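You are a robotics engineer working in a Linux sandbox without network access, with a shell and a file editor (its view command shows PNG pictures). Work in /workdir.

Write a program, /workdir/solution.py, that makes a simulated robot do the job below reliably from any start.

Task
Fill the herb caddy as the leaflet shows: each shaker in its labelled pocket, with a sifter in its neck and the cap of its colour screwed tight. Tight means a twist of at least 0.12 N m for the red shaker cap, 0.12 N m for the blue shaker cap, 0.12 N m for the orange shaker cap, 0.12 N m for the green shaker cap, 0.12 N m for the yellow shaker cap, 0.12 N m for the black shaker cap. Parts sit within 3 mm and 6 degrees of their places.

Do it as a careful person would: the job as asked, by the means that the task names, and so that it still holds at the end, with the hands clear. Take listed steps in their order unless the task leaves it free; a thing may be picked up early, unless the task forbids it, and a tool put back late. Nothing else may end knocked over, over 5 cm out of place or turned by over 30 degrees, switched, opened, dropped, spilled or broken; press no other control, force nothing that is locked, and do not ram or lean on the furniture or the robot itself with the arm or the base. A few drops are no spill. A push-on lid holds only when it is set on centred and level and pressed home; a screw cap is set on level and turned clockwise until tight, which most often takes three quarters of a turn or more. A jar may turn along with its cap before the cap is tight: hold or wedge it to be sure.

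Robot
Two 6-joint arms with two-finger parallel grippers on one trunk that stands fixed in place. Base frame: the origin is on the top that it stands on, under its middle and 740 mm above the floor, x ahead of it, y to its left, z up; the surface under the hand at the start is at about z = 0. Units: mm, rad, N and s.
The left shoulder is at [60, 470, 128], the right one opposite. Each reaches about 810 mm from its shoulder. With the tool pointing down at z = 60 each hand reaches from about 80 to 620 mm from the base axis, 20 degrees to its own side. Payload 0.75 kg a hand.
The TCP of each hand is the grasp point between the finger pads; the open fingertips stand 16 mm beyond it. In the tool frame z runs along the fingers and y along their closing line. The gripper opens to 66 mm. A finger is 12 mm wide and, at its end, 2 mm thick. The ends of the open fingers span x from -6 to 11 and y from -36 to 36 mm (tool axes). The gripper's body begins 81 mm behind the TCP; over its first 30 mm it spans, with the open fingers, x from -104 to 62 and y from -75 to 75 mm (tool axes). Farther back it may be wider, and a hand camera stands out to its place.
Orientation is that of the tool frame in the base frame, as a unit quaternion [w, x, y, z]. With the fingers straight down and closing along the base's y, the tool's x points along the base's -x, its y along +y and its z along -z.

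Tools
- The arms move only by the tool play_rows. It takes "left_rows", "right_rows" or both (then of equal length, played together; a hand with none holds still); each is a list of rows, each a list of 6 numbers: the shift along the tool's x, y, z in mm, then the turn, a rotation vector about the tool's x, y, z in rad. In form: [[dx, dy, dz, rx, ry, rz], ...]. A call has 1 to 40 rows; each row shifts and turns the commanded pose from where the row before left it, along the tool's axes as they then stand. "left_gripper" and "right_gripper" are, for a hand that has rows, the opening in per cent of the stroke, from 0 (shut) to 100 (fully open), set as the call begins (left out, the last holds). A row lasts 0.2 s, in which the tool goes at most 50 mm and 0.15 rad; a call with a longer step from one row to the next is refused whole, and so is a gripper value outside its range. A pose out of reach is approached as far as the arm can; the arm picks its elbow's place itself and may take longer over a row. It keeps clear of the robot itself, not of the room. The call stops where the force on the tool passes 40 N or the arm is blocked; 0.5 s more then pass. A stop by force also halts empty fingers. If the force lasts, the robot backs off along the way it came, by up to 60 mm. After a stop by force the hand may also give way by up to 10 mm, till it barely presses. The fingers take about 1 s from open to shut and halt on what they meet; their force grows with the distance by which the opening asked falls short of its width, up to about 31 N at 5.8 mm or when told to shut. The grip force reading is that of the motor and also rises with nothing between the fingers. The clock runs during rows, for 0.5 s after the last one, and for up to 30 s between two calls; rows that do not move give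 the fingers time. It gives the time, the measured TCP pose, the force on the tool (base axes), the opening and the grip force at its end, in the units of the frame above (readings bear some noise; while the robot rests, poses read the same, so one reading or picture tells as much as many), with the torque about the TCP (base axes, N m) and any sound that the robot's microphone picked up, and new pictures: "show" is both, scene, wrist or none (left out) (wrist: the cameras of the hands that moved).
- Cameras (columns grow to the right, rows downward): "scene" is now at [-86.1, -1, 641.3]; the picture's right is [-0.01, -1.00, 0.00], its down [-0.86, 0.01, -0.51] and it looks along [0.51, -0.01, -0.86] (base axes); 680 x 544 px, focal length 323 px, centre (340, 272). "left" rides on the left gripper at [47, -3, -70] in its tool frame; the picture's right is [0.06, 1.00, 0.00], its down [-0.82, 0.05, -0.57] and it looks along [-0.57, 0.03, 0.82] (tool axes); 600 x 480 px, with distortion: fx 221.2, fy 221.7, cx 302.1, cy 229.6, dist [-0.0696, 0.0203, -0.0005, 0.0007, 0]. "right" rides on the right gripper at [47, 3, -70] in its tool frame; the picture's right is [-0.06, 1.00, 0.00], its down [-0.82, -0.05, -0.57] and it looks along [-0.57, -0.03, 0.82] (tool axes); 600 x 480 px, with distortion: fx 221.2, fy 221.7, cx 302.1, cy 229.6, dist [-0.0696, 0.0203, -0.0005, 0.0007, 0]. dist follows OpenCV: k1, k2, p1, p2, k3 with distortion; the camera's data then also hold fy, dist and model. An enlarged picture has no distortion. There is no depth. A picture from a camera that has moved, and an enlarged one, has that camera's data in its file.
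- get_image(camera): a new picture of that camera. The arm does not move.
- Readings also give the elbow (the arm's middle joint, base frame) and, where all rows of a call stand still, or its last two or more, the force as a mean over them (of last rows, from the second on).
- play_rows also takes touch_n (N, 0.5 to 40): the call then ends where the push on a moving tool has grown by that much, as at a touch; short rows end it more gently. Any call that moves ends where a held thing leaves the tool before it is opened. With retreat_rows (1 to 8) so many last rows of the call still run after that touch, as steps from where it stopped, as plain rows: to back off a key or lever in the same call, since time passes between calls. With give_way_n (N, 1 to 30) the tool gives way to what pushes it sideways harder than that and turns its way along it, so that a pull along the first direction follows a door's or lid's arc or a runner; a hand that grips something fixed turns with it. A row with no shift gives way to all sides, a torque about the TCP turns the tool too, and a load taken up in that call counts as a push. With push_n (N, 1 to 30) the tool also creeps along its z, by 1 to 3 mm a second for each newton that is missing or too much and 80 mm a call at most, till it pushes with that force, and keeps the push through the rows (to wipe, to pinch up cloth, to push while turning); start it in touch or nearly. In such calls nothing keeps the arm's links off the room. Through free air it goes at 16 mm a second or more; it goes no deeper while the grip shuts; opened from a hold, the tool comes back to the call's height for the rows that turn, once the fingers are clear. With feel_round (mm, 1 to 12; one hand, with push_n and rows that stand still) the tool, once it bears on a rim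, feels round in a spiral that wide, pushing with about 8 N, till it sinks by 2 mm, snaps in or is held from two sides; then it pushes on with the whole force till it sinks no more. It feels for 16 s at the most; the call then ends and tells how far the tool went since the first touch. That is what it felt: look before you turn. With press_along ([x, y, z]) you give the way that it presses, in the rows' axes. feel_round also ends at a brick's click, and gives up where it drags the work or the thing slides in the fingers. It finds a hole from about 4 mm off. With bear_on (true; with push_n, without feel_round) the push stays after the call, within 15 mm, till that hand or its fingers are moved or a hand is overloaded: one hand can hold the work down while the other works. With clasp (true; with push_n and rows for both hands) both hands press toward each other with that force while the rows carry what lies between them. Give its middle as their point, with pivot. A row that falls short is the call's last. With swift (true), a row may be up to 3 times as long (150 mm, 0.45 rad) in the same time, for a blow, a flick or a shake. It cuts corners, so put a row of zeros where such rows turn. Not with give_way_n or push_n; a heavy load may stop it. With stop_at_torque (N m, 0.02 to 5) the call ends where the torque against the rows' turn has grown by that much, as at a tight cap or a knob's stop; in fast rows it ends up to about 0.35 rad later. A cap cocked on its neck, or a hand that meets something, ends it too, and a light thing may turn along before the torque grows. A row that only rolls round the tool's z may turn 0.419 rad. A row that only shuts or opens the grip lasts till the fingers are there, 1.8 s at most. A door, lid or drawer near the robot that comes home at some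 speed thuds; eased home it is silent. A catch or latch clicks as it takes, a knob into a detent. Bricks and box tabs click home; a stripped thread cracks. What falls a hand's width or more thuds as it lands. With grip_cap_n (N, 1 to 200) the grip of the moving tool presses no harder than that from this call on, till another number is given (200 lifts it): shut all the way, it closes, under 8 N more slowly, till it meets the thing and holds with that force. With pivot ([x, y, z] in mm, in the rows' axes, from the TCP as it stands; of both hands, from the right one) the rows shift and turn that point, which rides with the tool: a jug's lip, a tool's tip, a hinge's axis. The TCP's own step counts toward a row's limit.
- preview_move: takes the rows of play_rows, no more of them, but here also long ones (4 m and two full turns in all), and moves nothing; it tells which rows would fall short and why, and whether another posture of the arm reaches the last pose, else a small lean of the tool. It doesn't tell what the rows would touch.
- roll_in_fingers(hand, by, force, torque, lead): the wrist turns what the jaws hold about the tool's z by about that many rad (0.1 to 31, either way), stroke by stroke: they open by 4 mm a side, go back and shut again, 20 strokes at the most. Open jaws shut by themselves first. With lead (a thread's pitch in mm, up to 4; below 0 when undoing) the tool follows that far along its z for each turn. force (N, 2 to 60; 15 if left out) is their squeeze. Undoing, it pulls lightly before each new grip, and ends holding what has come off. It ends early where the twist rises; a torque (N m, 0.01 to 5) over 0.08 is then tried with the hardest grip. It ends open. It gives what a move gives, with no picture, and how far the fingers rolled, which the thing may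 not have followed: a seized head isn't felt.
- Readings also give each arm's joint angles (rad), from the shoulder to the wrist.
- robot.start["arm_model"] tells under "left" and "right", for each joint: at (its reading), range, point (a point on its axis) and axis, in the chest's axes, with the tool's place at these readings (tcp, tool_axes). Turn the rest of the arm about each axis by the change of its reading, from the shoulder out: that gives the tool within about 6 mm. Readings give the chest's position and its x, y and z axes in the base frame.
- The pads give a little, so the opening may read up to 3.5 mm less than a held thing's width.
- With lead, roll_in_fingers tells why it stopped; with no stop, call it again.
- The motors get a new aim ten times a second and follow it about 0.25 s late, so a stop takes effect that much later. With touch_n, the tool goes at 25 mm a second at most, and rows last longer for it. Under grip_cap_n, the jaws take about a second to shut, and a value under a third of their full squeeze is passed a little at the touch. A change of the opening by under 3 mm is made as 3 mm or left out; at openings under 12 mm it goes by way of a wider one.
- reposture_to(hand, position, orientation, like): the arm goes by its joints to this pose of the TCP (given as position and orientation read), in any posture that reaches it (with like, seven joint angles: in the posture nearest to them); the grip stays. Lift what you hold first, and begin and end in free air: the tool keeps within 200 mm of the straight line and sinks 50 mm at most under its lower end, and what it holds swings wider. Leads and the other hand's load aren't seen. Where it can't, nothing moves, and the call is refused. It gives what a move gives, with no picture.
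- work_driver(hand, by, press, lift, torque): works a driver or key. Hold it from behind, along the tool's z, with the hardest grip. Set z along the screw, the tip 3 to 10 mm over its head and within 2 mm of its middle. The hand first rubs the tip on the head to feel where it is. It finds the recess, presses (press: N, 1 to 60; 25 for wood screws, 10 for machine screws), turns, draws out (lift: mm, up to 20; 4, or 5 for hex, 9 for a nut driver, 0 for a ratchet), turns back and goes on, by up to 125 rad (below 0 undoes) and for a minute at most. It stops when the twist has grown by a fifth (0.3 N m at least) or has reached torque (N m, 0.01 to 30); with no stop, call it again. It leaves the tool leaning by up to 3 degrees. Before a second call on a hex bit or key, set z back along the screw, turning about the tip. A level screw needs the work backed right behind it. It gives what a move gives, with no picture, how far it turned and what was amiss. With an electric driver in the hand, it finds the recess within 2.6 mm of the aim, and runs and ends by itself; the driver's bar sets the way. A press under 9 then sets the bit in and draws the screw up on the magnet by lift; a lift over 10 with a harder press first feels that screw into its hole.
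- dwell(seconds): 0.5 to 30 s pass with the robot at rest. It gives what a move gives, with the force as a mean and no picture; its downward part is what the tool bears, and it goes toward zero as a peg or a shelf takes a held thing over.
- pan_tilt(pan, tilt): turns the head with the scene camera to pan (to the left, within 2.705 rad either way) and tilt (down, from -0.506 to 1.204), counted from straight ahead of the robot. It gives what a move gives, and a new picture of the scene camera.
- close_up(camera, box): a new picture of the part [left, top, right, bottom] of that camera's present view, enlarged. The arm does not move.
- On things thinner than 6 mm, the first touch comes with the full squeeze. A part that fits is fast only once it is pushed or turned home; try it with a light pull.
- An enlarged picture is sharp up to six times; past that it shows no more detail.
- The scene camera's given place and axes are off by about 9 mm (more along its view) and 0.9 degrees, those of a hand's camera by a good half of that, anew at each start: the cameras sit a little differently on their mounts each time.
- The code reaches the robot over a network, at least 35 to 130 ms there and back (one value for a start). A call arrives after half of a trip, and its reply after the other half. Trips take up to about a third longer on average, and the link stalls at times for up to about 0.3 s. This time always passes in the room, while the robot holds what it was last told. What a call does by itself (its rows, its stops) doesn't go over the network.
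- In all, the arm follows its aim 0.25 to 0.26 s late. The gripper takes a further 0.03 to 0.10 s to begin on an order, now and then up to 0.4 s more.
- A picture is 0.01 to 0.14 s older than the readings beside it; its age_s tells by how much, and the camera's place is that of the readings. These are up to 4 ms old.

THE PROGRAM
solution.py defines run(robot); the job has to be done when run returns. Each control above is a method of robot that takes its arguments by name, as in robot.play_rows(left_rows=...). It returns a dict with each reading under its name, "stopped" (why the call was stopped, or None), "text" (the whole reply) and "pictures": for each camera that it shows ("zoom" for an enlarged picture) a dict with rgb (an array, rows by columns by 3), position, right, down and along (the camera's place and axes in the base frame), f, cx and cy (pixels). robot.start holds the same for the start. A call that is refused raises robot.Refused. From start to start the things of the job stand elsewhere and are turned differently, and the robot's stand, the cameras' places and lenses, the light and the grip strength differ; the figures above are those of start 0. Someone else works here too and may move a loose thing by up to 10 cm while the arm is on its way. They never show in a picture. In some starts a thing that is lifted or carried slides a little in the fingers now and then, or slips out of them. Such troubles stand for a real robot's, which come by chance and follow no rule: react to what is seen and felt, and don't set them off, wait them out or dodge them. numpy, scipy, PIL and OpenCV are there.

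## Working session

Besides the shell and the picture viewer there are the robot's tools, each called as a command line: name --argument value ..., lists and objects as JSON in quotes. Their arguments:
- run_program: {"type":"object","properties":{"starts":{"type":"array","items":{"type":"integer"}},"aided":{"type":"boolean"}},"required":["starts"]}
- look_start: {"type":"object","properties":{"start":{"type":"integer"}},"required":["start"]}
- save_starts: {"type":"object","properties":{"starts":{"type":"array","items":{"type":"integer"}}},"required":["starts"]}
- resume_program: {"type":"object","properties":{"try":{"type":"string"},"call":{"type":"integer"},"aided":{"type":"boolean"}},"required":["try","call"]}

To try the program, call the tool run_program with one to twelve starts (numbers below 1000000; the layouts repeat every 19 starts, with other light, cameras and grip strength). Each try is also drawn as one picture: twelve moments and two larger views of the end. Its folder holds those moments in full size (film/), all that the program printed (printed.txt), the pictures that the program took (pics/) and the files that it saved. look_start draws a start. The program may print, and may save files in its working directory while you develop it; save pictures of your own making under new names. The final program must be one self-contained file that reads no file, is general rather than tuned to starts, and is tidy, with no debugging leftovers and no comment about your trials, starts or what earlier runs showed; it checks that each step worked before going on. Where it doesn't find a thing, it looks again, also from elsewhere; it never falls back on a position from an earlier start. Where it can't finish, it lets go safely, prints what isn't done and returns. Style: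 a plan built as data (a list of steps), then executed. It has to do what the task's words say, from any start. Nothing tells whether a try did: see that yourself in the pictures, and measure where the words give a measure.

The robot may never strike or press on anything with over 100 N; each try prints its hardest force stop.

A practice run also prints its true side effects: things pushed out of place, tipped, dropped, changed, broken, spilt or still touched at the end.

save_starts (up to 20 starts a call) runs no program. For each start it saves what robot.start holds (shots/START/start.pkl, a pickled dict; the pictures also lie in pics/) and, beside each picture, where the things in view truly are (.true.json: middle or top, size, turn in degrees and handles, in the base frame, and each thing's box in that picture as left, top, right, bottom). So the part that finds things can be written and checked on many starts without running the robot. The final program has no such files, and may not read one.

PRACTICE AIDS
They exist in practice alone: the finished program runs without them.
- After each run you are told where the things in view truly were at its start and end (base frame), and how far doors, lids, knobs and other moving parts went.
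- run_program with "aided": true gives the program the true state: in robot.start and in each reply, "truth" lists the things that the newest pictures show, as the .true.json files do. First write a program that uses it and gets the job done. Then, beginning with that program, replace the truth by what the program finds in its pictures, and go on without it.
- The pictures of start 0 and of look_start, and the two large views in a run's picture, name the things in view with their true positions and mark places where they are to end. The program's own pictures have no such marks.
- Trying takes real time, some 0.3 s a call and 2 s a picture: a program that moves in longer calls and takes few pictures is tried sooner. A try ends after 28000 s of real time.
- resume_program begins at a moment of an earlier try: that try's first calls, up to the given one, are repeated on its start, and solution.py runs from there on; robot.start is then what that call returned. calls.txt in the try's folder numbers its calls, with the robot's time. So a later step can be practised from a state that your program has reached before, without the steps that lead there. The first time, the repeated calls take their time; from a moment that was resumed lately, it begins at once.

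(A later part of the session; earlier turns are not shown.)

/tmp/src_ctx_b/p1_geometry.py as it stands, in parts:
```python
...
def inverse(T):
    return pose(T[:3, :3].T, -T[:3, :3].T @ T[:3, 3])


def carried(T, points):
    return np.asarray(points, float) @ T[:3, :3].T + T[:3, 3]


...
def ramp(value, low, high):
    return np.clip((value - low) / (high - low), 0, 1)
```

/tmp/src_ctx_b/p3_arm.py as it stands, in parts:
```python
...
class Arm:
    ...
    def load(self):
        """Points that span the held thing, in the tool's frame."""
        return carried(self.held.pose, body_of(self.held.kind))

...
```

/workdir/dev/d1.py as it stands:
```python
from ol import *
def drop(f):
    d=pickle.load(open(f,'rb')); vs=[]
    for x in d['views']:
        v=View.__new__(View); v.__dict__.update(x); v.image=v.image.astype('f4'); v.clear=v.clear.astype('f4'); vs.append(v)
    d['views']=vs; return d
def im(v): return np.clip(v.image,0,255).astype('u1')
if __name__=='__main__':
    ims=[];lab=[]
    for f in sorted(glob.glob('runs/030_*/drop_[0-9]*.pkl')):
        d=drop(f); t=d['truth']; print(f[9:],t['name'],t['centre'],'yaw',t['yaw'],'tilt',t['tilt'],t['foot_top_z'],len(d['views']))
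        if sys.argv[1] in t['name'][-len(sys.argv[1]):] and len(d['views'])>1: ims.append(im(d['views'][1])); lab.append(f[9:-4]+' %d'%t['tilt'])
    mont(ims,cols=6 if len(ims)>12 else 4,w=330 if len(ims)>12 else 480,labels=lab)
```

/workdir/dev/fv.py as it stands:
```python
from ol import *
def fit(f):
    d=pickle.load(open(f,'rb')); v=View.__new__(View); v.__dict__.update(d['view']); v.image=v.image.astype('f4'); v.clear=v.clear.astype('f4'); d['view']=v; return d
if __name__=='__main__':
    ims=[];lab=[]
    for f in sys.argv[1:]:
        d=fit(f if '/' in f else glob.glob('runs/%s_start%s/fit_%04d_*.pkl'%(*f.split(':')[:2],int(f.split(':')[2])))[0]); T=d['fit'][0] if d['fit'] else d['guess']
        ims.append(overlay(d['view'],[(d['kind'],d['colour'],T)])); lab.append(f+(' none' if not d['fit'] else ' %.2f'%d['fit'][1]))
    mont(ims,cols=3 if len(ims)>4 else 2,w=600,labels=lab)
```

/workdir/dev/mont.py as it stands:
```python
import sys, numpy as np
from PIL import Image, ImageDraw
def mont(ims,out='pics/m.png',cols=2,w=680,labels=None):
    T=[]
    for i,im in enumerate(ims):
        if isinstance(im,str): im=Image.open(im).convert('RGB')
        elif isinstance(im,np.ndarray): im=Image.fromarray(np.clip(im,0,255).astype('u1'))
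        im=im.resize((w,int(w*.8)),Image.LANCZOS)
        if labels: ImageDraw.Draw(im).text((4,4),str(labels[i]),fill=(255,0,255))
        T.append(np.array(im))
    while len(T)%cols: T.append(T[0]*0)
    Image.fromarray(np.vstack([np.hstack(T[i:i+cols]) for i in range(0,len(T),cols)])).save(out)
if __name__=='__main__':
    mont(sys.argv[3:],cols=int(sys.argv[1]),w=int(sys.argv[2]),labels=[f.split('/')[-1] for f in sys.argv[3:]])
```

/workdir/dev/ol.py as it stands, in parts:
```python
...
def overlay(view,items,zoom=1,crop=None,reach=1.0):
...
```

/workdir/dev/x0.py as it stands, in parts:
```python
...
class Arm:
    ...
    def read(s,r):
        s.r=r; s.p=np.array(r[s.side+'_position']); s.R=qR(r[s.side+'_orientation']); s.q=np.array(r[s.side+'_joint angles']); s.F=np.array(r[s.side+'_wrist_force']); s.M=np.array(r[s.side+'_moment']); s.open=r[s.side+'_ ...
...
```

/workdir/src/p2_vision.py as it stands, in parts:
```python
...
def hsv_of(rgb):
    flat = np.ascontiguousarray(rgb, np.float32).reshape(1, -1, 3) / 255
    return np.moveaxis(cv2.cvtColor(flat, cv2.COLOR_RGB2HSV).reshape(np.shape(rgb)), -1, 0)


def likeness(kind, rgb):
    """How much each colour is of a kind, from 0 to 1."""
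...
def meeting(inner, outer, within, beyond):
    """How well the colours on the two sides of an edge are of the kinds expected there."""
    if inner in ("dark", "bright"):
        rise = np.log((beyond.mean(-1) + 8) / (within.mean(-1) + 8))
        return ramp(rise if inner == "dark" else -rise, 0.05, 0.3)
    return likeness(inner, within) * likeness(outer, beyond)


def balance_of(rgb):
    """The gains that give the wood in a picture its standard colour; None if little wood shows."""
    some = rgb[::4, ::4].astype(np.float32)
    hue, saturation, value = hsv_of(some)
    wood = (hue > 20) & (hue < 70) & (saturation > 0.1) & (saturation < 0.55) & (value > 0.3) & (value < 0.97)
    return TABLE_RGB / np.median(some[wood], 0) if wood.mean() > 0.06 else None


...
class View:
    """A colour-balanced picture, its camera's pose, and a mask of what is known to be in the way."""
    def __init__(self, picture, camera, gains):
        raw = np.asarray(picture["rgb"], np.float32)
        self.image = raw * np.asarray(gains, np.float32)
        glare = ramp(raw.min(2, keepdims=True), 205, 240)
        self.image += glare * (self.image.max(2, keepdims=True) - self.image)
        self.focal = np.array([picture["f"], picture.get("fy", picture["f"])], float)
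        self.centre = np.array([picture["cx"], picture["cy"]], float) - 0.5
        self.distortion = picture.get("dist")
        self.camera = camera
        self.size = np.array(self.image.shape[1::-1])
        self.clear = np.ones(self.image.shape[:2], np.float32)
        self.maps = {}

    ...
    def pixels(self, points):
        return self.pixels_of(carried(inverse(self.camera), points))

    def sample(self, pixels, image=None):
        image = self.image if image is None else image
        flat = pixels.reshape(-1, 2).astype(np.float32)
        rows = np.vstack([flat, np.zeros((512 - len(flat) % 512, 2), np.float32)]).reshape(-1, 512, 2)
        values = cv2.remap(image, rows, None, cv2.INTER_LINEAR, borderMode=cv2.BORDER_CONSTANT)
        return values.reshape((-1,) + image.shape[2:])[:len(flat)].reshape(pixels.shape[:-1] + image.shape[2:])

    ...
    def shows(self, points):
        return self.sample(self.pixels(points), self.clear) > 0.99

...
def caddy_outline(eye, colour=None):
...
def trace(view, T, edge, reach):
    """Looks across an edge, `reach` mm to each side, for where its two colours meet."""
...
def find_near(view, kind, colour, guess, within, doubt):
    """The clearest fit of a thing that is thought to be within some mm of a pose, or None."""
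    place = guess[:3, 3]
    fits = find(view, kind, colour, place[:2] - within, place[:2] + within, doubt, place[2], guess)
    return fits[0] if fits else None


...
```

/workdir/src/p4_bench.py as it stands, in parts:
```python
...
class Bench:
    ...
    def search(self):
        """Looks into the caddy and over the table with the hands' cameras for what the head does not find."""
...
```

View /workdir/pics/m.png

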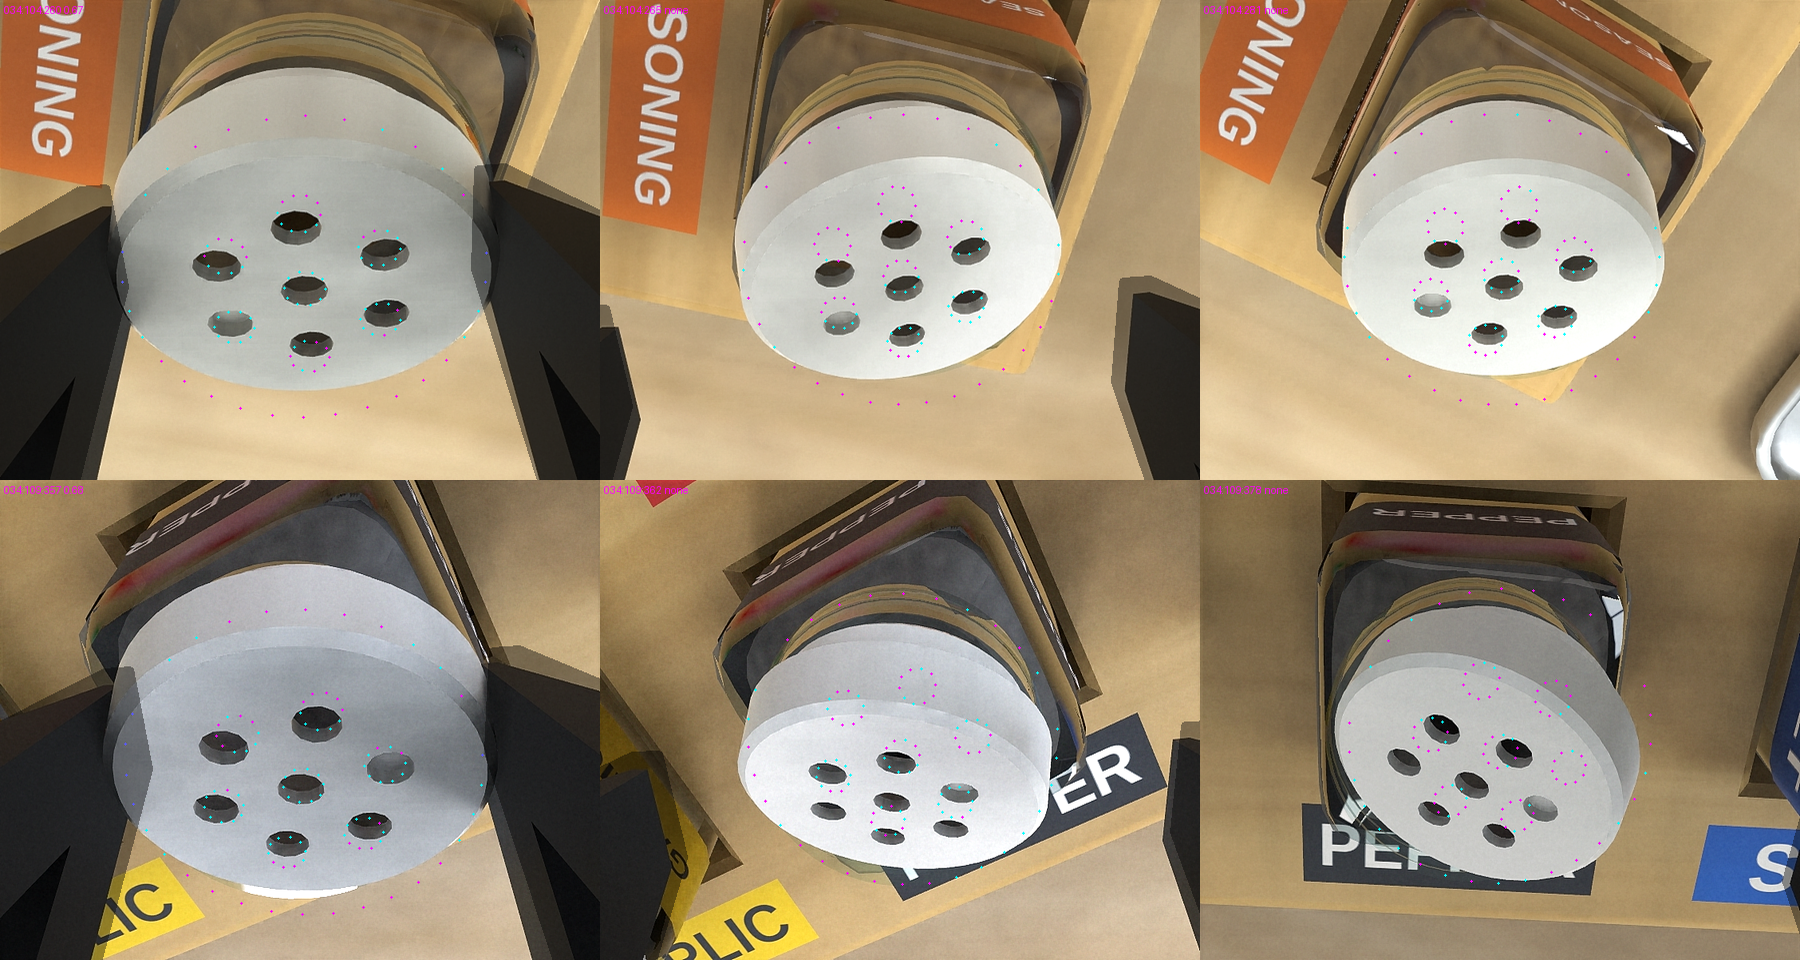

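```bash
cd /workdir && cat runs/034_*/out.txt | grep '^      see' | python3 -c "
import sys,re,collections,numpy as np
D=collections.defaultdict(list)
for l in sys.stdin:
    p=l.split(); m=re.search(r' s([\d.]+) n',l)
    D[p[1],'black' if p[2]=='black' and p[1]!='sifter' else '',p[3]].append(float(m[1]) if m else 0)
for k in sorted(D): print(k,len(D[k]),np.percentile(D[k],[0,2,10,25,50,90]).round(2))
"; ls runs/034_*/fit_* | wc -l; ls runs/034_*/fit_* | sed 's/runs.034_start//; s/.fit_/:/; s/.pkl//' | tr '\n' ' '; cat dev/d5.py | head -40
```

```text
('caddy', '', 'w50') 7 [0. 0. 0. 0. 0. 0.]
('cap', '', 'w10') 58 [0.48 0.7  0.73 0.79 0.88 0.95]
('cap', '', 'w20') 48 [0.82 0.83 0.84 0.88 0.92 1.  ]
('cap', '', 'w8') 176 [0.49 0.6  0.7  0.77 0.86 0.97]
('cap', 'black', 'w10') 16 [0.   0.   0.24 0.63 0.72 0.78]
('cap', 'black', 'w20') 13 [0.   0.   0.   0.8  0.91 1.  ]
('cap', 'black', 'w8') 32 [0.6  0.63 0.68 0.69 0.77 0.95]
('shaker', '', 'w10') 51 [0.49 0.58 0.6  0.7  0.84 0.9 ]
('shaker', '', 'w2') 102 [0.   0.01 0.54 0.6  0.73 0.85]
('shaker', '', 'w20') 72 [0.   0.   0.74 0.8  0.86 0.9 ]
('shaker', '', 'w8') 160 [0.62 0.72 0.77 0.81 0.86 0.93]
('shaker', 'black', 'w10') 9 [0.67 0.68 0.7  0.76 0.77 0.77]
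('shaker', 'black', 'w2') 28 [0.6  0.61 0.63 0.67 0.74 0.88]
('shaker', 'black', 'w20') 13 [0.62 0.66 0.77 0.8  0.84 0.88]
('shaker', 'black', 'w8') 27 [0.5  0.55 0.66 0.7  0.8  0.88]
('sifter', '', 'w10') 44 [0.   0.   0.98 0.99 1.   1.  ]
('sifter', '', 'w20') 57 [0.   0.   0.93 0.95 0.99 1.  ]
('sifter', '', 'w8') 182 [0.   0.7  0.97 0.99 1.   1.  ]
108
100:0119_shaker 100:0203_shaker 100:0205_shaker 100:0223_shaker 100:0243_shaker 100:0341_shaker 100:0367_shaker 100:0452_cap 100:0617_cap 100:0664_shaker 100:0713_shaker 100:0770_cap 101:0155_shaker 101:0369_shaker 101:0574_cap 101:0635_shaker 101:0636_cap 101:0660_shaker 101:0679_shaker 101:0680_cap 101:0692_cap 101:0709_shaker 101:0721_shaker 101:0733_shaker 101:0777_shaker 101:0791_cap 101:0844_shaker 102:0320_shaker 102:0526_shaker 102:0574_shaker 102:0657_cap 102:0678_cap 102:0694_cap 102:0709_cap 102:0726_cap 102:0806_cap 102:0827_cap 103:0087_shaker 103:0235_shaker 103:0295_shaker 103:0316_shaker 103:0359_sifter 103:0398_cap 103:0405_cap 103:0416_cap 103:0507_cap 103:0518_shaker 103:0569_shaker 104:0193_shaker 104:0260_sifter 104:0265_sifter 104:0281_sifter 104:0588_sifter 104:0590_sifter 104:0603_sifter 105:0124_shaker 106:0214_shaker 106:0224_shaker 106:0238_shaker 107:0143_shaker 107:0247_shaker 107:0301_shaker 107:0321_shaker 107:0398_shaker 107:0572_cap 107:0582_cap 107:0589_shaker 107:0590_cap 107:0600_shaker 107:0611_cap 107:0705_shaker 107:0718_shaker 107:0730_shaker 107:0743_cap 107:0759_shaker 107:0760_cap 108:0027_caddy 108:0040_caddy 108:0053_caddy 108:0066_caddy 108:0081_caddy 108:0094_caddy 108:0107_caddy 109:0159_shaker 109:0167_shaker 109:0274_shaker 109:0297_shaker 109:0298_sifter 109:0305_shaker 109:0357_sifter 109:0362_sifter 109:0378_sifter 109:0393_sifter 109:0406_sifter 109:0481_sifter 109:0642_sifter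 109:0660_sifter 110:0146_shaker 110:0158_shaker 110:0336_shaker 110:0519_cap 110:0598_cap 110:0604_shaker 110:0710_cap 111:0065_shaker 111:0155_shaker 111:0168_shaker 111:0236_shaker from d1 import *
COL={'garlic':'yellow','oregano':'green','chilli':'red','seasoning':'orange','salt':'blue','pepper':'black'}
FREE=(8,8,8,.25,.25,.25)
def job(f):
    d=drop(f); t=d['truth']; kind='cap' if 'cap' in t['name'] else 'sifter'; c=t['name'].split()[0] if kind=='cap' else None; p=d['place']; out=[]; ims=[]
    for k,v in enumerate(d['views']):
        t0=time.time(); fs=find_fallen(v,kind,c,p[:2]-30,p[:2]+30,FREE)
        u=find(v,kind,c,p[:2]-20,p[:2]+20,LYING); u='u%.2f/%d'%u[0][1:3] if u else ''
        if not fs: out.append('NONE'+u); ims.append(im(v)); continue
        T=fs[0].pose
        out.append('%s sl%3.0f s%.2f/%d %s'%(np.round(middle_of(kind,T)-p).astype(int),np.degrees(slant_of(T)),fs[0].seen,fs[0].count,u))
        ims.append(overlay(v,[(kind,c,T)],crop=1.3))
    return f[14:-4]+' %s %d %.1fs| '%(c or kind,t['tilt'],time.time()-t0)+' | '.join(out),ims
if __name__=='__main__':
    from multiprocessing import Pool
    fs=[f for f in sorted(glob.glob('runs/030_*/drop_[0-9]*.pkl')) if not pickle.load(open(f,'rb'))['truth']['name'].endswith('shaker')]
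    R=Pool(2).map(job,fs)
    for r in R: print(r[0])
    mont([r[1][int(sys.argv[1])] for r in R],cols=4,w=440,labels=[r[0][:22] for r in R])
```

```bash
cd /workdir && python3 dev/fv.py 034:100:452 034:100:617 034:100:770 034:101:574 034:101:636 034:101:680 034:101:791 034:103:398 034:103:507 034:107:572 034:107:743 034:110:710; for k in 100:452 100:617 100:770 101:574 101:636 101:680 101:791 103:398 103:507 107:572 107:743 110:710; do grep "see cap.*#${k#*:}$" runs/034_start${k%:*}/out.txt; done
```

```text
      see cap orange w8 [  1.9  -0.1   2.4   1.5  -3.5 -10.5] s1.00 n79 #452
      see cap green w8 [-1.4  0.4 -3.7  1.4  0.5 -3.8] s0.79 n77 #617
      see cap black w10 [ 0.4  2.3  1.9  3.  -2.9 -7.4] s0.59 n60 #770
      see cap red w8 [ 2.3  0.9  3.1 -2.2  2.2  1.5] s0.69 n54 #574
      see cap green w8 [ 1.6  0.9 -2.8  0.8  1.6 -2. ] s0.76 n62 #636
      see cap green w8 [-0.6  0.2  1.7 -0.5 -4.6 -2.1] s0.61 n42 #680
      see cap green w8 [-1.8  0.8  2.3 -0.8 -2.4  3. ] s0.79 n59 #791
      see cap orange w8 [-2.3  1.1 -3.8  4.5  4.6 -0.6] s0.52 n54 #398
      see cap red w10 [-0.1  1.5 -3.9 -1.3  0.3 -0.8] s0.48 n46 #507
      see cap blue w8 [ 0.9 -1.9 -1.4  1.   0.1  3.3] s0.61 n47 #572
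      see cap yellow w8 [-1.9  0.2 -2.5 -0.9  0.7 -2. ] s1.00 n50 #743
      see cap black w10 [-4.3  2.2  1.9  0.6  5.5 -3.7] s0.49 n50 #710
```

View /workdir/pics/m.png

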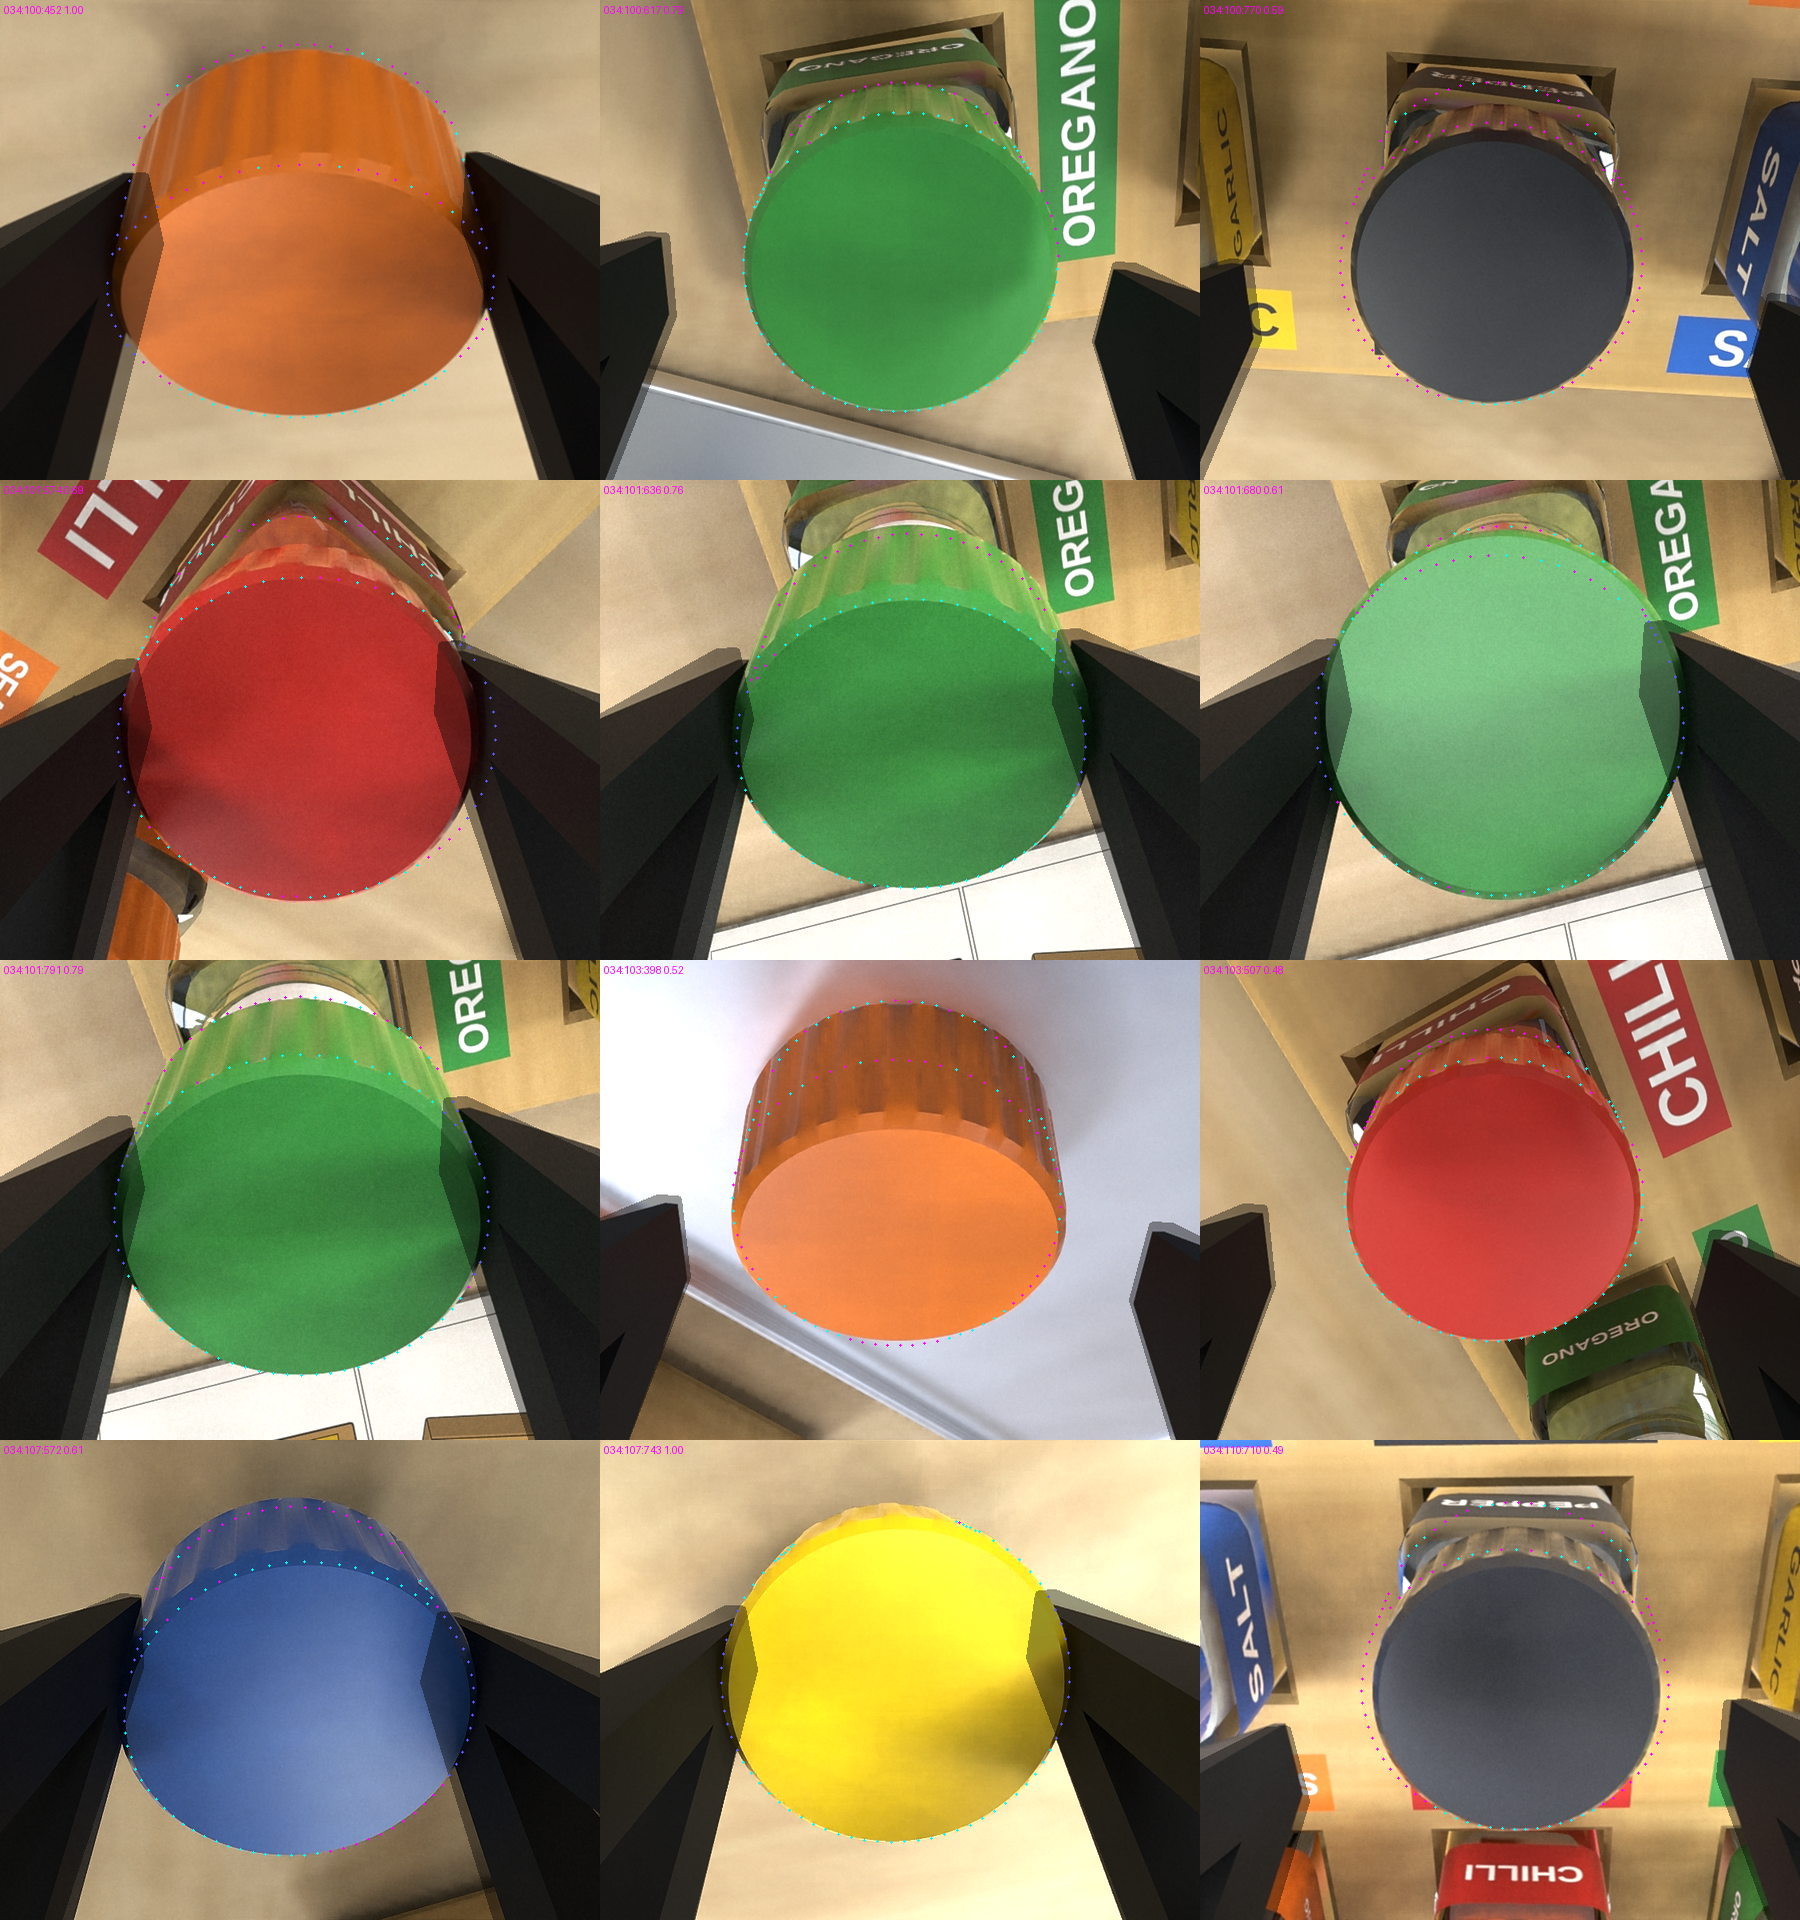

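```bash
cd /workdir && for d in runs/034_*; do python3 - $d <<'P'
import sys,re
out=[];kind=None;feel=''
for l in open(sys.argv[1]+'/out.txt'):
    if l.startswith('STEP'):
        k='jar' if 'stand the' in l else 'sif' if 'sifter' in l else 'cap' if 'cap' in l and 'screw' in l else None
        if k: out.append('|'+(k+':' if k!=kind else '')); kind=k
    elif 'FEEL' in l: feel='f'
    elif l.strip().startswith('lower'): out.append(feel+('+' if 'True' in l[:25] else '-')); feel=''
    elif 'check_held' in l:
        p=int(re.search(r' p(-?\d+)',l)[1])
        if abs(p)>6: out.append('(%d)'%p)
print(sys.argv[1][-3:],''.join(out))
P
done; sed -n '/STEP 14/,+32p' runs/034_start109/out.txt | cut -c1-130
```

```text
100 |jar:-f+|-f+|+|+|-+|-+|sif:+|+|+|+|+|+|cap:-(-9)(-13)-f+|+|+|+|+|+
101 |jar:--f+|-+|+|+|+|+|sif:-f+|+|-+|+|+|-f+|cap:+|-(9)+|-f-f-(9)(28)--(10)-(14)(15)-f+|+|+|+
102 |jar:-+|--+|+|+|+|+|sif:-f+|+|+|+|+|-+|cap:+|+|+|+|+
103 |jar:+|-+|-+|-+|+|+|sif:+|+|+|+|+|+|cap:-+|+|+|+|+|+
104 |jar:-f+|+|+|+|+|+|sif:-f+-f-f-f--f-f-f--f-f-f-
105 |jar:-+|+|
106 |jar:-f+|-f+|+|-+|+|+|sif:
107 |jar:+|+|-+|+|+|-+|sif:+|+|+|+|+|+|cap:+|+|+|-f+|+|-(10)-(12)(13)+
108 
109 |jar:-+|+|+|+|+|+|sif:+|-+|+|-f+|-f-+-f-f-f--f-f-f--f-f-f-
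110 |jar:+|+|+|+|+|-+|sif:+|+|+|+|+|+|cap:+|+|(46)+|+|-f+|+
111 |jar:+|-f+|-+|-f+|
STEP 14 put a sifter in the black shaker call 318 t 465.1 real 563
      see sifter None w20 [ 1.3 -1.2 -0.9  0.6 -0.5  0.1] s1.00 n97 #320
    examine ('[ 170.5 -343.8    8.1]', 'slant 1') #319-320
      see sifter None w8 [-0.2  0.2 -0.4  0.1  0.8 -0.1] s1.00 n100 #322
    pick ('right', 'sifter', None, '[ 169.3 -342.5    2. ] y5.3 t0.0', 33.9) #318-325
    check_caddy [-0. -0.  0. -0.] #326-327
      see shaker black w2 [ 2.5 -0.4 -0.1 -0.2  0.1  2.4] s0.63 n32 #328
      see sifter None w8 [-1.4  1.  -0.4 -0.4  0.3  0.6] s0.97 n89 #329
    check_held [ 1.5 -1.  23.8] y14.7 t0.6 p0 #328-329
    lower (False, '[0.5 1.4 5.6 0.  0.3]', 'r525') #329-331
    check_caddy [0.3 0.1 0.2 0. ] #334-335
      see shaker black w2 [ 0.9 -0.7 -0.1  0.3  0.1 -2.8] s0.86 n54 #336
      see sifter None w8 [-0.  -0.1 -0.1 -0.5 -0.4  0.2] s0.99 n92 #337
    check_held [ 1.4 -0.9 23.9] y14.5 t0.9 p0 #336-337
    FEEL 344 ['the right tool went since the first touch: [-2.8, 1.4, -5.0]']
    lower (False, '[-3.6  3.2 -0.6  0.4  0.2]', 'r525') #337-345
    check_caddy [-0.2 -0.2 -0.2 -0. ] #348-349
      see shaker black w2 [ 0.8  0.1  0.4 -0.1 -0.1  1.2] s0.85 n44 #350
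      see sifter None w8 [ 0.1 -0.1 -1.2  0.2 -0.9  0.5] s0.71 n66 #351
    check_held [ 1.5 -0.9 25.1] y14.0 t1.0 p-1 #350-351
      see sifter None w8 [-4.4  0.4 -2.6 -0.3 -2.1 -2.1] s0.68 n65 #357
    check_held [-2.9 -1.2 27.8] y16.0 t3.1 p-3 #356-357
    lower (np.True_, '[-1.7 -0.7 -0.4 -2.8 -1. ]', 'r525') #351-357
      see sifter black w10 NONE #362
    seek_caddy [294.1  23.4  -0. ] y-65.8 t0.1 #362-364
put a sifter in the black shaker: the sifter is not where it was
    survey ([], []) #370-375
      see sifter black w10 NONE #378
    seek_caddy [294.2  23.3  -0.2] y-65.7 t0.1 #378-380
put a sifter in the black shaker: the sifter is not where it was
    survey ([], [('sifter', None, '[ 521.5 -165.9   16.5]', 85)]) #386-391
      see sifter None w20 NONE #393
put a sifter in the black shaker: the sifter is not where it was
```

```bash
cd /workdir && cp -r src /tmp/src_ctx_c && python3 - <<'P'
import re
def sub(f,a,b,n=1):
    s=open(f).read(); assert s.count(a)>=1,(f,a); assert n!=1 or s.count(a)==1,(f,a,s.count(a)); open(f,'w').write(s.replace(a,b))
v='src/p2_vision.py'
sub(v,'''def balance_of(rgb):
    """The gains that give the wood in a picture its standard colour; None if little wood shows."""
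    some = rgb[::4, ::4].astype(np.float32)
    hue, saturation, value = hsv_of(some)
    wood = (hue > 20) & (hue < 70) & (saturation > 0.1) & (saturation < 0.55) & (value > 0.3) & (value < 0.97)
''','''def unclipped(rgb):
    """A picture in which the red of overexposed wood is restored from its green and blue."""
    red, green, blue = np.moveaxis(np.asarray(rgb, np.float32), -1, 0)
    clipped = (red >= 250) & (blue > 0.55 * green)
    return np.stack([np.where(clipped, np.maximum(red, 1.5 * green - 0.5 * blue), red), green, blue], -1)


def balance_of(rgb):
    """The gains that give the wood in a picture its standard colour; None if little wood shows."""
    some = unclipped(rgb[::4, ::4])
    hue, saturation, value = hsv_of(some)
    wood = (hue > 20) & (hue < 70) & (saturation > 0.1) & (saturation < 0.55) & (value > 0.3) & (some[..., 1] < 250)
''')
sub(v,'''        raw = np.asarray(picture["rgb"], np.float32)
''','''        raw = unclipped(picture["rgb"])
''')
P
cat > dev/g3.py <<'P'
from fv import *
d=fit('runs/034_start108/fit_0027_caddy.pkl'); pic=load('runs/034_start108/pics/033_left.png')
g=balance_of(pic['rgb']); print(g)
v=View(pic,d['view'].camera,g); v.clear=d['view'].clear
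f=find_near(v,'caddy',None,d['guess'],50,d['doubt']); print(f and f[1:3])
mont([pic['rgb'],overlay(v,[('caddy',None,f.pose if f else d['guess'])])],cols=2,w=700)
P
python3 dev/g3.py
```

```text
[0.86 0.83 0.83]
(np.float64(0.6342592592592593), 137)
```

View /workdir/pics/m.png

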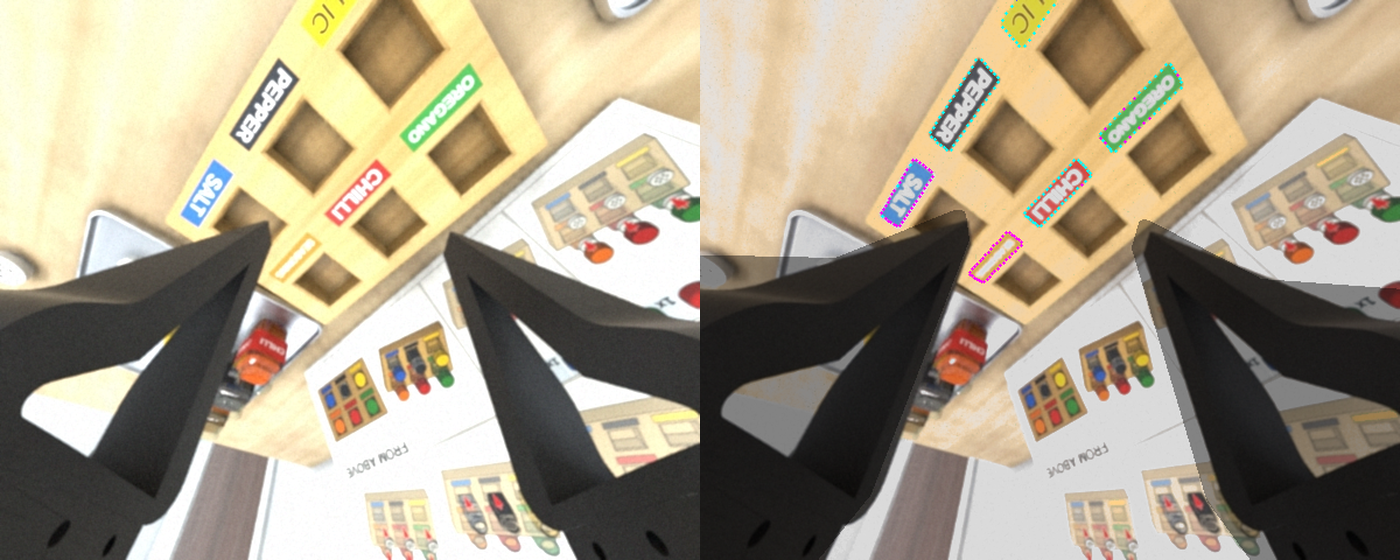

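```bash
cd /workdir && cat >> dev/g3.py <<'P'
T=f.pose
for e in caddy_outline(None):
    tg,n,found,vis,sc=trace(v,T,e,2); here=v.pixels(carried(T,e.points))
    i=v.sample(v.pixels(carried(T,e.points-2*e.out))); o=v.sample(v.pixels(carried(T,e.points+2.5*e.out)))
    print(e.inner,found.mean(),np.median(np.sum((tg-here)*n,1)[found]) if found.any() else None,np.median(i,0),np.median(o,0),likeness(e.inner,i).mean().round(2),likeness('wood',o).mean().round(2), np.median(hsv_of(i),1))
P
python3 dev/g3.py
```

```text
[0.86 0.83 0.83]
(np.float64(0.6342592592592593), 137)
green 0.725 -0.3363145991761482 [ 90.62 173.68  87.6 ] [238.47 197.39 128.97] 1.0 1.0 [117.45   0.5    0.68]
red 0.975 -0.20294351965627716 [204.8   94.22  83.58] [242.56 202.36 140.06] 0.83 1.0 [4.96 0.59 0.8 ]
orange 0.0 None [212.82 169.97  88.48] [247.65 210.48 151.1 ] 0.0 1.0 [39.11  0.58  0.83]
yellow 0.4 -0.023861100348152812 [0. 0. 0.] [0. 0. 0.] 0.38 0.42 [0. 0. 0.]
black 1.0 -0.41810297304651295 [84.09 82.46 84.36] [248.69 210.84 150.77] 1.0 1.0 [244.94   0.04   0.34]
blue 0.075 -0.10427338493620245 [ 99.39 143.45 199.43] [243.96 209.83 158.02] 0.69 1.0 [213.42   0.5    0.78]
```

```bash
cd /workdir && ls shots | wc -l; cat > dev/g4.py <<'P'
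from ol import *
R=[]
for d in sorted(glob.glob('runs/034_*'))+sorted(glob.glob('runs/026_*')):
    for side in('left','right'):
        fs=sorted(glob.glob(d+'/pics/*_%s.png'%side))[1:9]
        c=[];g=[]
        for f in fs:
            a=np.array(Image.open(f).convert('RGB')); b=balance_of(a)
            lit=a.max(2)>90
            if b is not None: g.append(200/b[0]); c.append(((a[...,0]>=250)&(a[...,2]<215))[lit].mean())
        if g: R.append((np.median(g),np.max(g),np.median(c),d[5:],side))
for r in sorted(R,reverse=True)[:12]: print('%.0f %.0f %.2f %s %s'%r)
print(len(R),np.percentile([r[0] for r in R],[0,10,50,90]))
P
python3 dev/g4.py
```

```text
39
226 240 0.13 034_start102 right
224 242 0.08 034_start104 left
224 239 0.28 034_start108 left
218 231 0.07 034_start106 left
212 228 0.02 034_start109 left
206 215 0.01 026_start12 left
202 208 0.00 026_start0 left
202 223 0.01 026_start9 left
201 232 0.01 034_start101 left
200 215 0.00 034_start104 right
200 208 0.00 034_start105 left
198 210 0.00 034_start109 right
34 [162.   175.1  195.75 216.53]
```

```bash
cd /workdir && python3 - <<'P'
def sub(f,a,b,n=1):
    s=open(f).read(); assert s.count(a)>=1,(f,a); assert n!=1 or s.count(a)==1,(f,a,s.count(a)); open(f,'w').write(s.replace(a,b))
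v='src/p2_vision.py'
s=open(v).read(); a=s.index('def unclipped'); b=s.index('def balance_of')
s=s[:a]+'''def balanced(rgb, gains=(1, 1, 1)):
    """A picture times its gains, in which overexposed wood and orange have their red back."""
    red, green, blue = np.moveaxis(np.asarray(rgb, np.float32) * np.asarray(gains, np.float32), -1, 0)
    hue = np.where(blue > 0.55 * green, 40, np.where(green - blue < 0.72 * (red - blue), 27, 60))
    restored = np.maximum(red, blue + (green - blue) * 60 / hue).astype(np.float32)
    return np.stack([np.where(rgb[..., 0] >= 250, restored, red), green, blue], -1)


'''+s[b:]
open(v,'w').write(s)
sub(v,'some = unclipped(rgb[::4, ::4])','some = balanced(rgb[::4, ::4])')
sub(v,'''        raw = unclipped(picture["rgb"])
        self.image = raw * np.asarray(gains, np.float32)
        glare = ramp(raw.min(2, keepdims=True), 205, 240)
''','''        self.image = balanced(picture["rgb"], gains)
        glare = ramp(picture["rgb"].min(2, keepdims=True).astype(np.float32), 205, 240)
''')
sub(v,'''    return likeness(inner, within) * likeness(outer, beyond)
''','''    unblurred = np.maximum(within + 0.2 * (within - beyond), 0) if inner == "blue" else within
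    return likeness(inner, unblurred) * likeness(outer, beyond)
''')
P
python3 dev/g3.py; cat dev/d3.py | head -40; cat dev/d6.py | head -30; ls dev
```

```text
[0.86 0.83 0.83]
(np.float64(0.6342592592592593), 137)
green 0.725 -0.3716098469086443 [ 91.68 173.77  87.52] [230.76 197.04 129.33] 1.0 1.0 [117.33   0.5    0.68]
red 0.975 -0.128666220823333 [204.89  93.62  83.6 ] [234.35 202.41 140.14] 0.82 1.0 [5.03 0.59 0.8 ]
orange 0.225 -0.46772506590253593 [214.54 169.97  87.76] [239.39 210.42 151.21] 0.24 1.0 [38.84  0.59  0.84]
yellow 0.4 -0.05582231853310102 [0. 0. 0.] [0. 0. 0.] 0.38 0.42 [0. 0. 0.]
black 1.0 -0.45832404399721577 [84.45 82.82 84.  ] [240.33 210.82 150.73] 1.0 1.0 [243.96   0.04   0.34]
blue 0.05 -0.10691864602086755 [ 99.83 143.64 199.7 ] [235.81 209.66 158.1 ] 0.68 1.0 [213.48   0.5    0.78]
from d1 import *
COL={'garlic':'yellow','oregano':'green','chilli':'red','seasoning':'orange','salt':'blue','pepper':'black'}
FREE=(8,8,8,.25,.25,.25)
def job(f):
    d=drop(f); t=d['truth']; c=COL[t['name'].split()[0]]; p=d['place']; out=[]; ims=[]
    for k,v in enumerate(d['views']):
        t0=time.time(); fs=find_fallen(v,'shaker',c,p[:2]-40,p[:2]+40,FREE)
        if not fs: out.append('NONE'); ims.append(im(v)); continue
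        T=T2=fs[0].pose
        out.append('%s sl%3.0f hd%4.0f s%.2f n%3d %s'%(np.round(middle_of('shaker',T)-p).astype(int),np.degrees(slant_of(T)),np.degrees(bearing(T[:3,2])),fs[0].seen,fs[0].count,'' if T2 is T else 'FLIP'))
        ims.append(overlay(v,[('shaker',c,T)],crop=1.3))
    return f[9:-4]+' %s %d %.1fs| '%(c[:3],t['tilt'],time.time()-t0)+' | '.join(out),ims
if __name__=='__main__':
    from multiprocessing import Pool
    fs=[f for f in sorted(glob.glob('runs/030_*/drop_[0-9]*.pkl')) if pickle.load(open(f,'rb'))['truth']['name'].endswith('shaker')]
    R=Pool(2).map(job,fs); [print(r[0]) for r in R]
    
    mont([r[1][int(sys.argv[1])] for r in R],cols=5,w=380,labels=[r[0][:16] for r in R])
from d1 import *
COL={'garlic':'yellow','oregano':'green','chilli':'red','seasoning':'orange','salt':'blue','pepper':'black'}
def job(f):
    d=drop(f); out=[]; W=d['caddy']@inverse(standing((*d['true_caddy']['centre'][:2],0),np.radians(d['true_caddy']['yaw'])))
    cad=[carried(d['caddy'],body_of('caddy'))]
    for t in d['truth']:
        if not('shaker' in t['name'] or 'sifter' in t['name']) or t['tilt']<=8: continue
        kind='cap' if 'cap' in t['name'] else 'sifter' if 'sifter' in t['name'] else 'shaker'
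        c=None if kind=='sifter' else t['name'].split()[0] if kind=='cap' else COL[t['name'].split()[0]]
        p=carried(W,t['centre']); t0=time.time()
        fs=sorted([x for v,z in zip(d['views'][1:],ZONES) for x in find_fallen(v,kind,c,*z,(8,8,8,.1,.1,.1))],key=backing,reverse=True)
        us=sorted([x for v,z in zip(d['views'][1:],ZONES) for x in find(v,kind,c,*z,FROM_AFAR)],key=clarity,reverse=True)
        def show(fs,n):
            o=[];seen=[]
            for x in fs:
                m=middle_of(kind,x.pose)
                if all(apart(m,s)>25 for s in seen): seen.append(m); o.append('%s sl%.0f s%.2f/%d'%(np.round(m-p).astype(int),np.degrees(slant_of(x.pose)),x.seen,x.count))
            return '; '.join(o[:n])
        if kind=='sifter': us=[u for u in us if apart(u.pose[:3,3],p)<30]
        out.append('%s %s %s %s t%d %.0fs| %s | UP %s'%(f[14:16],kind,c,p.astype(int)[:2],t['tilt'],time.time()-t0,show(fs,2 if kind!='sifter' else 4),show(us,1)))
    return '\n'.join(out)
from multiprocessing import Pool
for r in Pool(2).map(job,sorted(glob.glob('runs/030_*/drop_scene.pkl'))): print(r)
d=drop('runs/030_start1/drop_01.pkl'); p=d['place']
for v in d['views']:
    for dbt in (STANDING,(8,8,4,.15,.15,.2)):
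        fs=find(v,'shaker','green',p[:2]-25,p[:2]+25,dbt); print([('%s sl%.0f s%.2f/%d'%(np.round(middle_of('shaker',x.pose)-p).astype(int),np.degrees(slant_of(x.pose)),x.seen,x.count)) for x in fs[:1]],end=' ')
    print()
a1.py
a2.py
a3.py
a4.py
a5.py
a6.py
a7.py
a8.py
build.sh
cal.pkl
d1.py
d2.py
d3.py
d4.py
d5.py
d6.py
e1.py
e10.py
e11.py
e12.py
e13.py
e14.py
e2.py
e3.py
e4.py
e5.py
e6.py
e7.py
e8.py
e9.py
f1.py
f2.py
full.py
fv.py
g1.py
g2.py
g3.py
g4.py
head.py
j1.py
j2.py
j3.py
j4.py
j5.py
j6.py
jl.py
k1.py
mont.py
ol.py
rep.py
sub.py
sum.sh
t1.py
t10.py
t11.py
t12.py
t13.py
t14.py
t15.py
t16.py
t2.py
t3.py
t4.py
t5.py
t6.py
t7.py
t8.py
t9.py
v0.py
x0.py
```

View /workdir/pics/m.png

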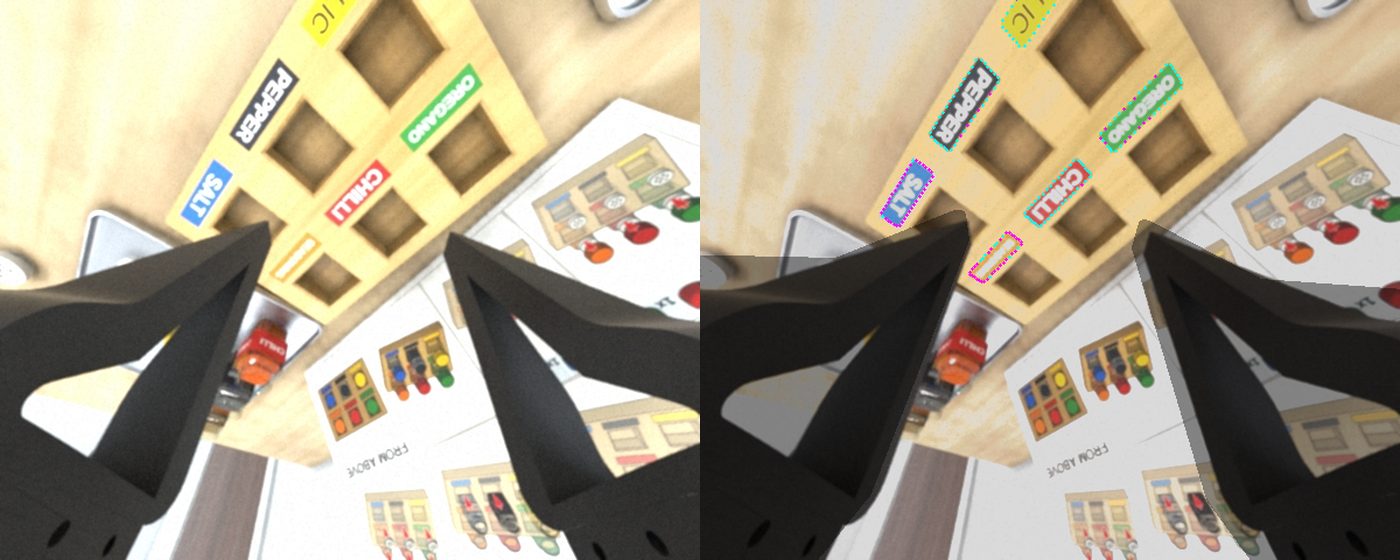

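```bash
cd /workdir && cat >> dev/g3.py <<'P'
E={e.inner:e for e in caddy_outline(None)}
for c in('blue','orange'):
    e=E[c]
    for o in np.arange(-4,4.1,1):
        px=v.pixels(carried(T,e.points[:28]+o*e.out[:28])); x=np.median(v.sample(px),0); print(c,o,x.round(),np.median(v.sample(px,pic['rgb'].astype('f4')),0).round(),hsv_of(x[None])[:,0],likeness(c,x[None]),likeness('wood',x[None]))
print(v.focal[0]/carried(inverse(v.camera),T[:3,3])[2])
P
python3 dev/g3.py | tail -19
```

```text
blue -4.0 [167. 189. 210.] [192. 227. 254.] [210.23   0.21   0.83] [0.] [0.]
blue -3.0 [125. 164. 208.] [146. 198. 251.] [211.85   0.4    0.81] [0.22] [0.]
blue -2.0 [105. 144. 198.] [123. 174. 239.] [214.72   0.47   0.78] [0.75] [0.]
blue -1.0 [130. 156. 199.] [152. 187. 240.] [217.6    0.34   0.78] [0.] [0.]
blue 0.0 [189. 194. 206.] [219. 230. 244.] [223.5    0.08   0.81] [0.] [0.]
blue 1.0 [221. 212. 195.] [252. 250. 221.] [40.4   0.12  0.87] [0.] [0.]
blue 2.0 [233. 209. 162.] [254. 253. 195.] [39.97  0.31  0.92] [0.] [1.]
blue 3.0 [238. 210. 154.] [254. 254. 186.] [40.13  0.35  0.93] [0.] [1.]
blue 4.0 [240. 211. 151.] [255. 254. 183.] [40.31  0.37  0.94] [0.] [1.]
orange -4.0 [215. 182. 117.] [249. 220. 142.] [39.89  0.46  0.84] [0.] [1.]
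orange -3.0 [214. 170.  92.] [247. 205. 111.] [38.51  0.57  0.84] [0.] [1.]
orange -2.0 [218. 170.  87.] [248. 205. 106.] [37.77  0.6   0.86] [0.] [1.]
orange -1.0 [223. 177.  99.] [250. 213. 119.] [37.92  0.56  0.87] [0.] [1.]
orange 0.0 [228. 192. 121.] [254. 232. 146.] [40.04  0.47  0.89] [0.] [1.]
orange 1.0 [239. 207. 142.] [255. 250. 172.] [40.18  0.4   0.94] [0.] [1.]
orange 2.0 [240. 211. 151.] [255. 254. 182.] [40.13  0.37  0.94] [0.] [1.]
orange 3.0 [239. 210. 152.] [255. 254. 184.] [40.29  0.36  0.94] [0.] [1.]
orange 4.0 [237. 208. 151.] [255. 251. 183.] [39.76  0.36  0.93] [0.] [1.]
1.034166486999077
```

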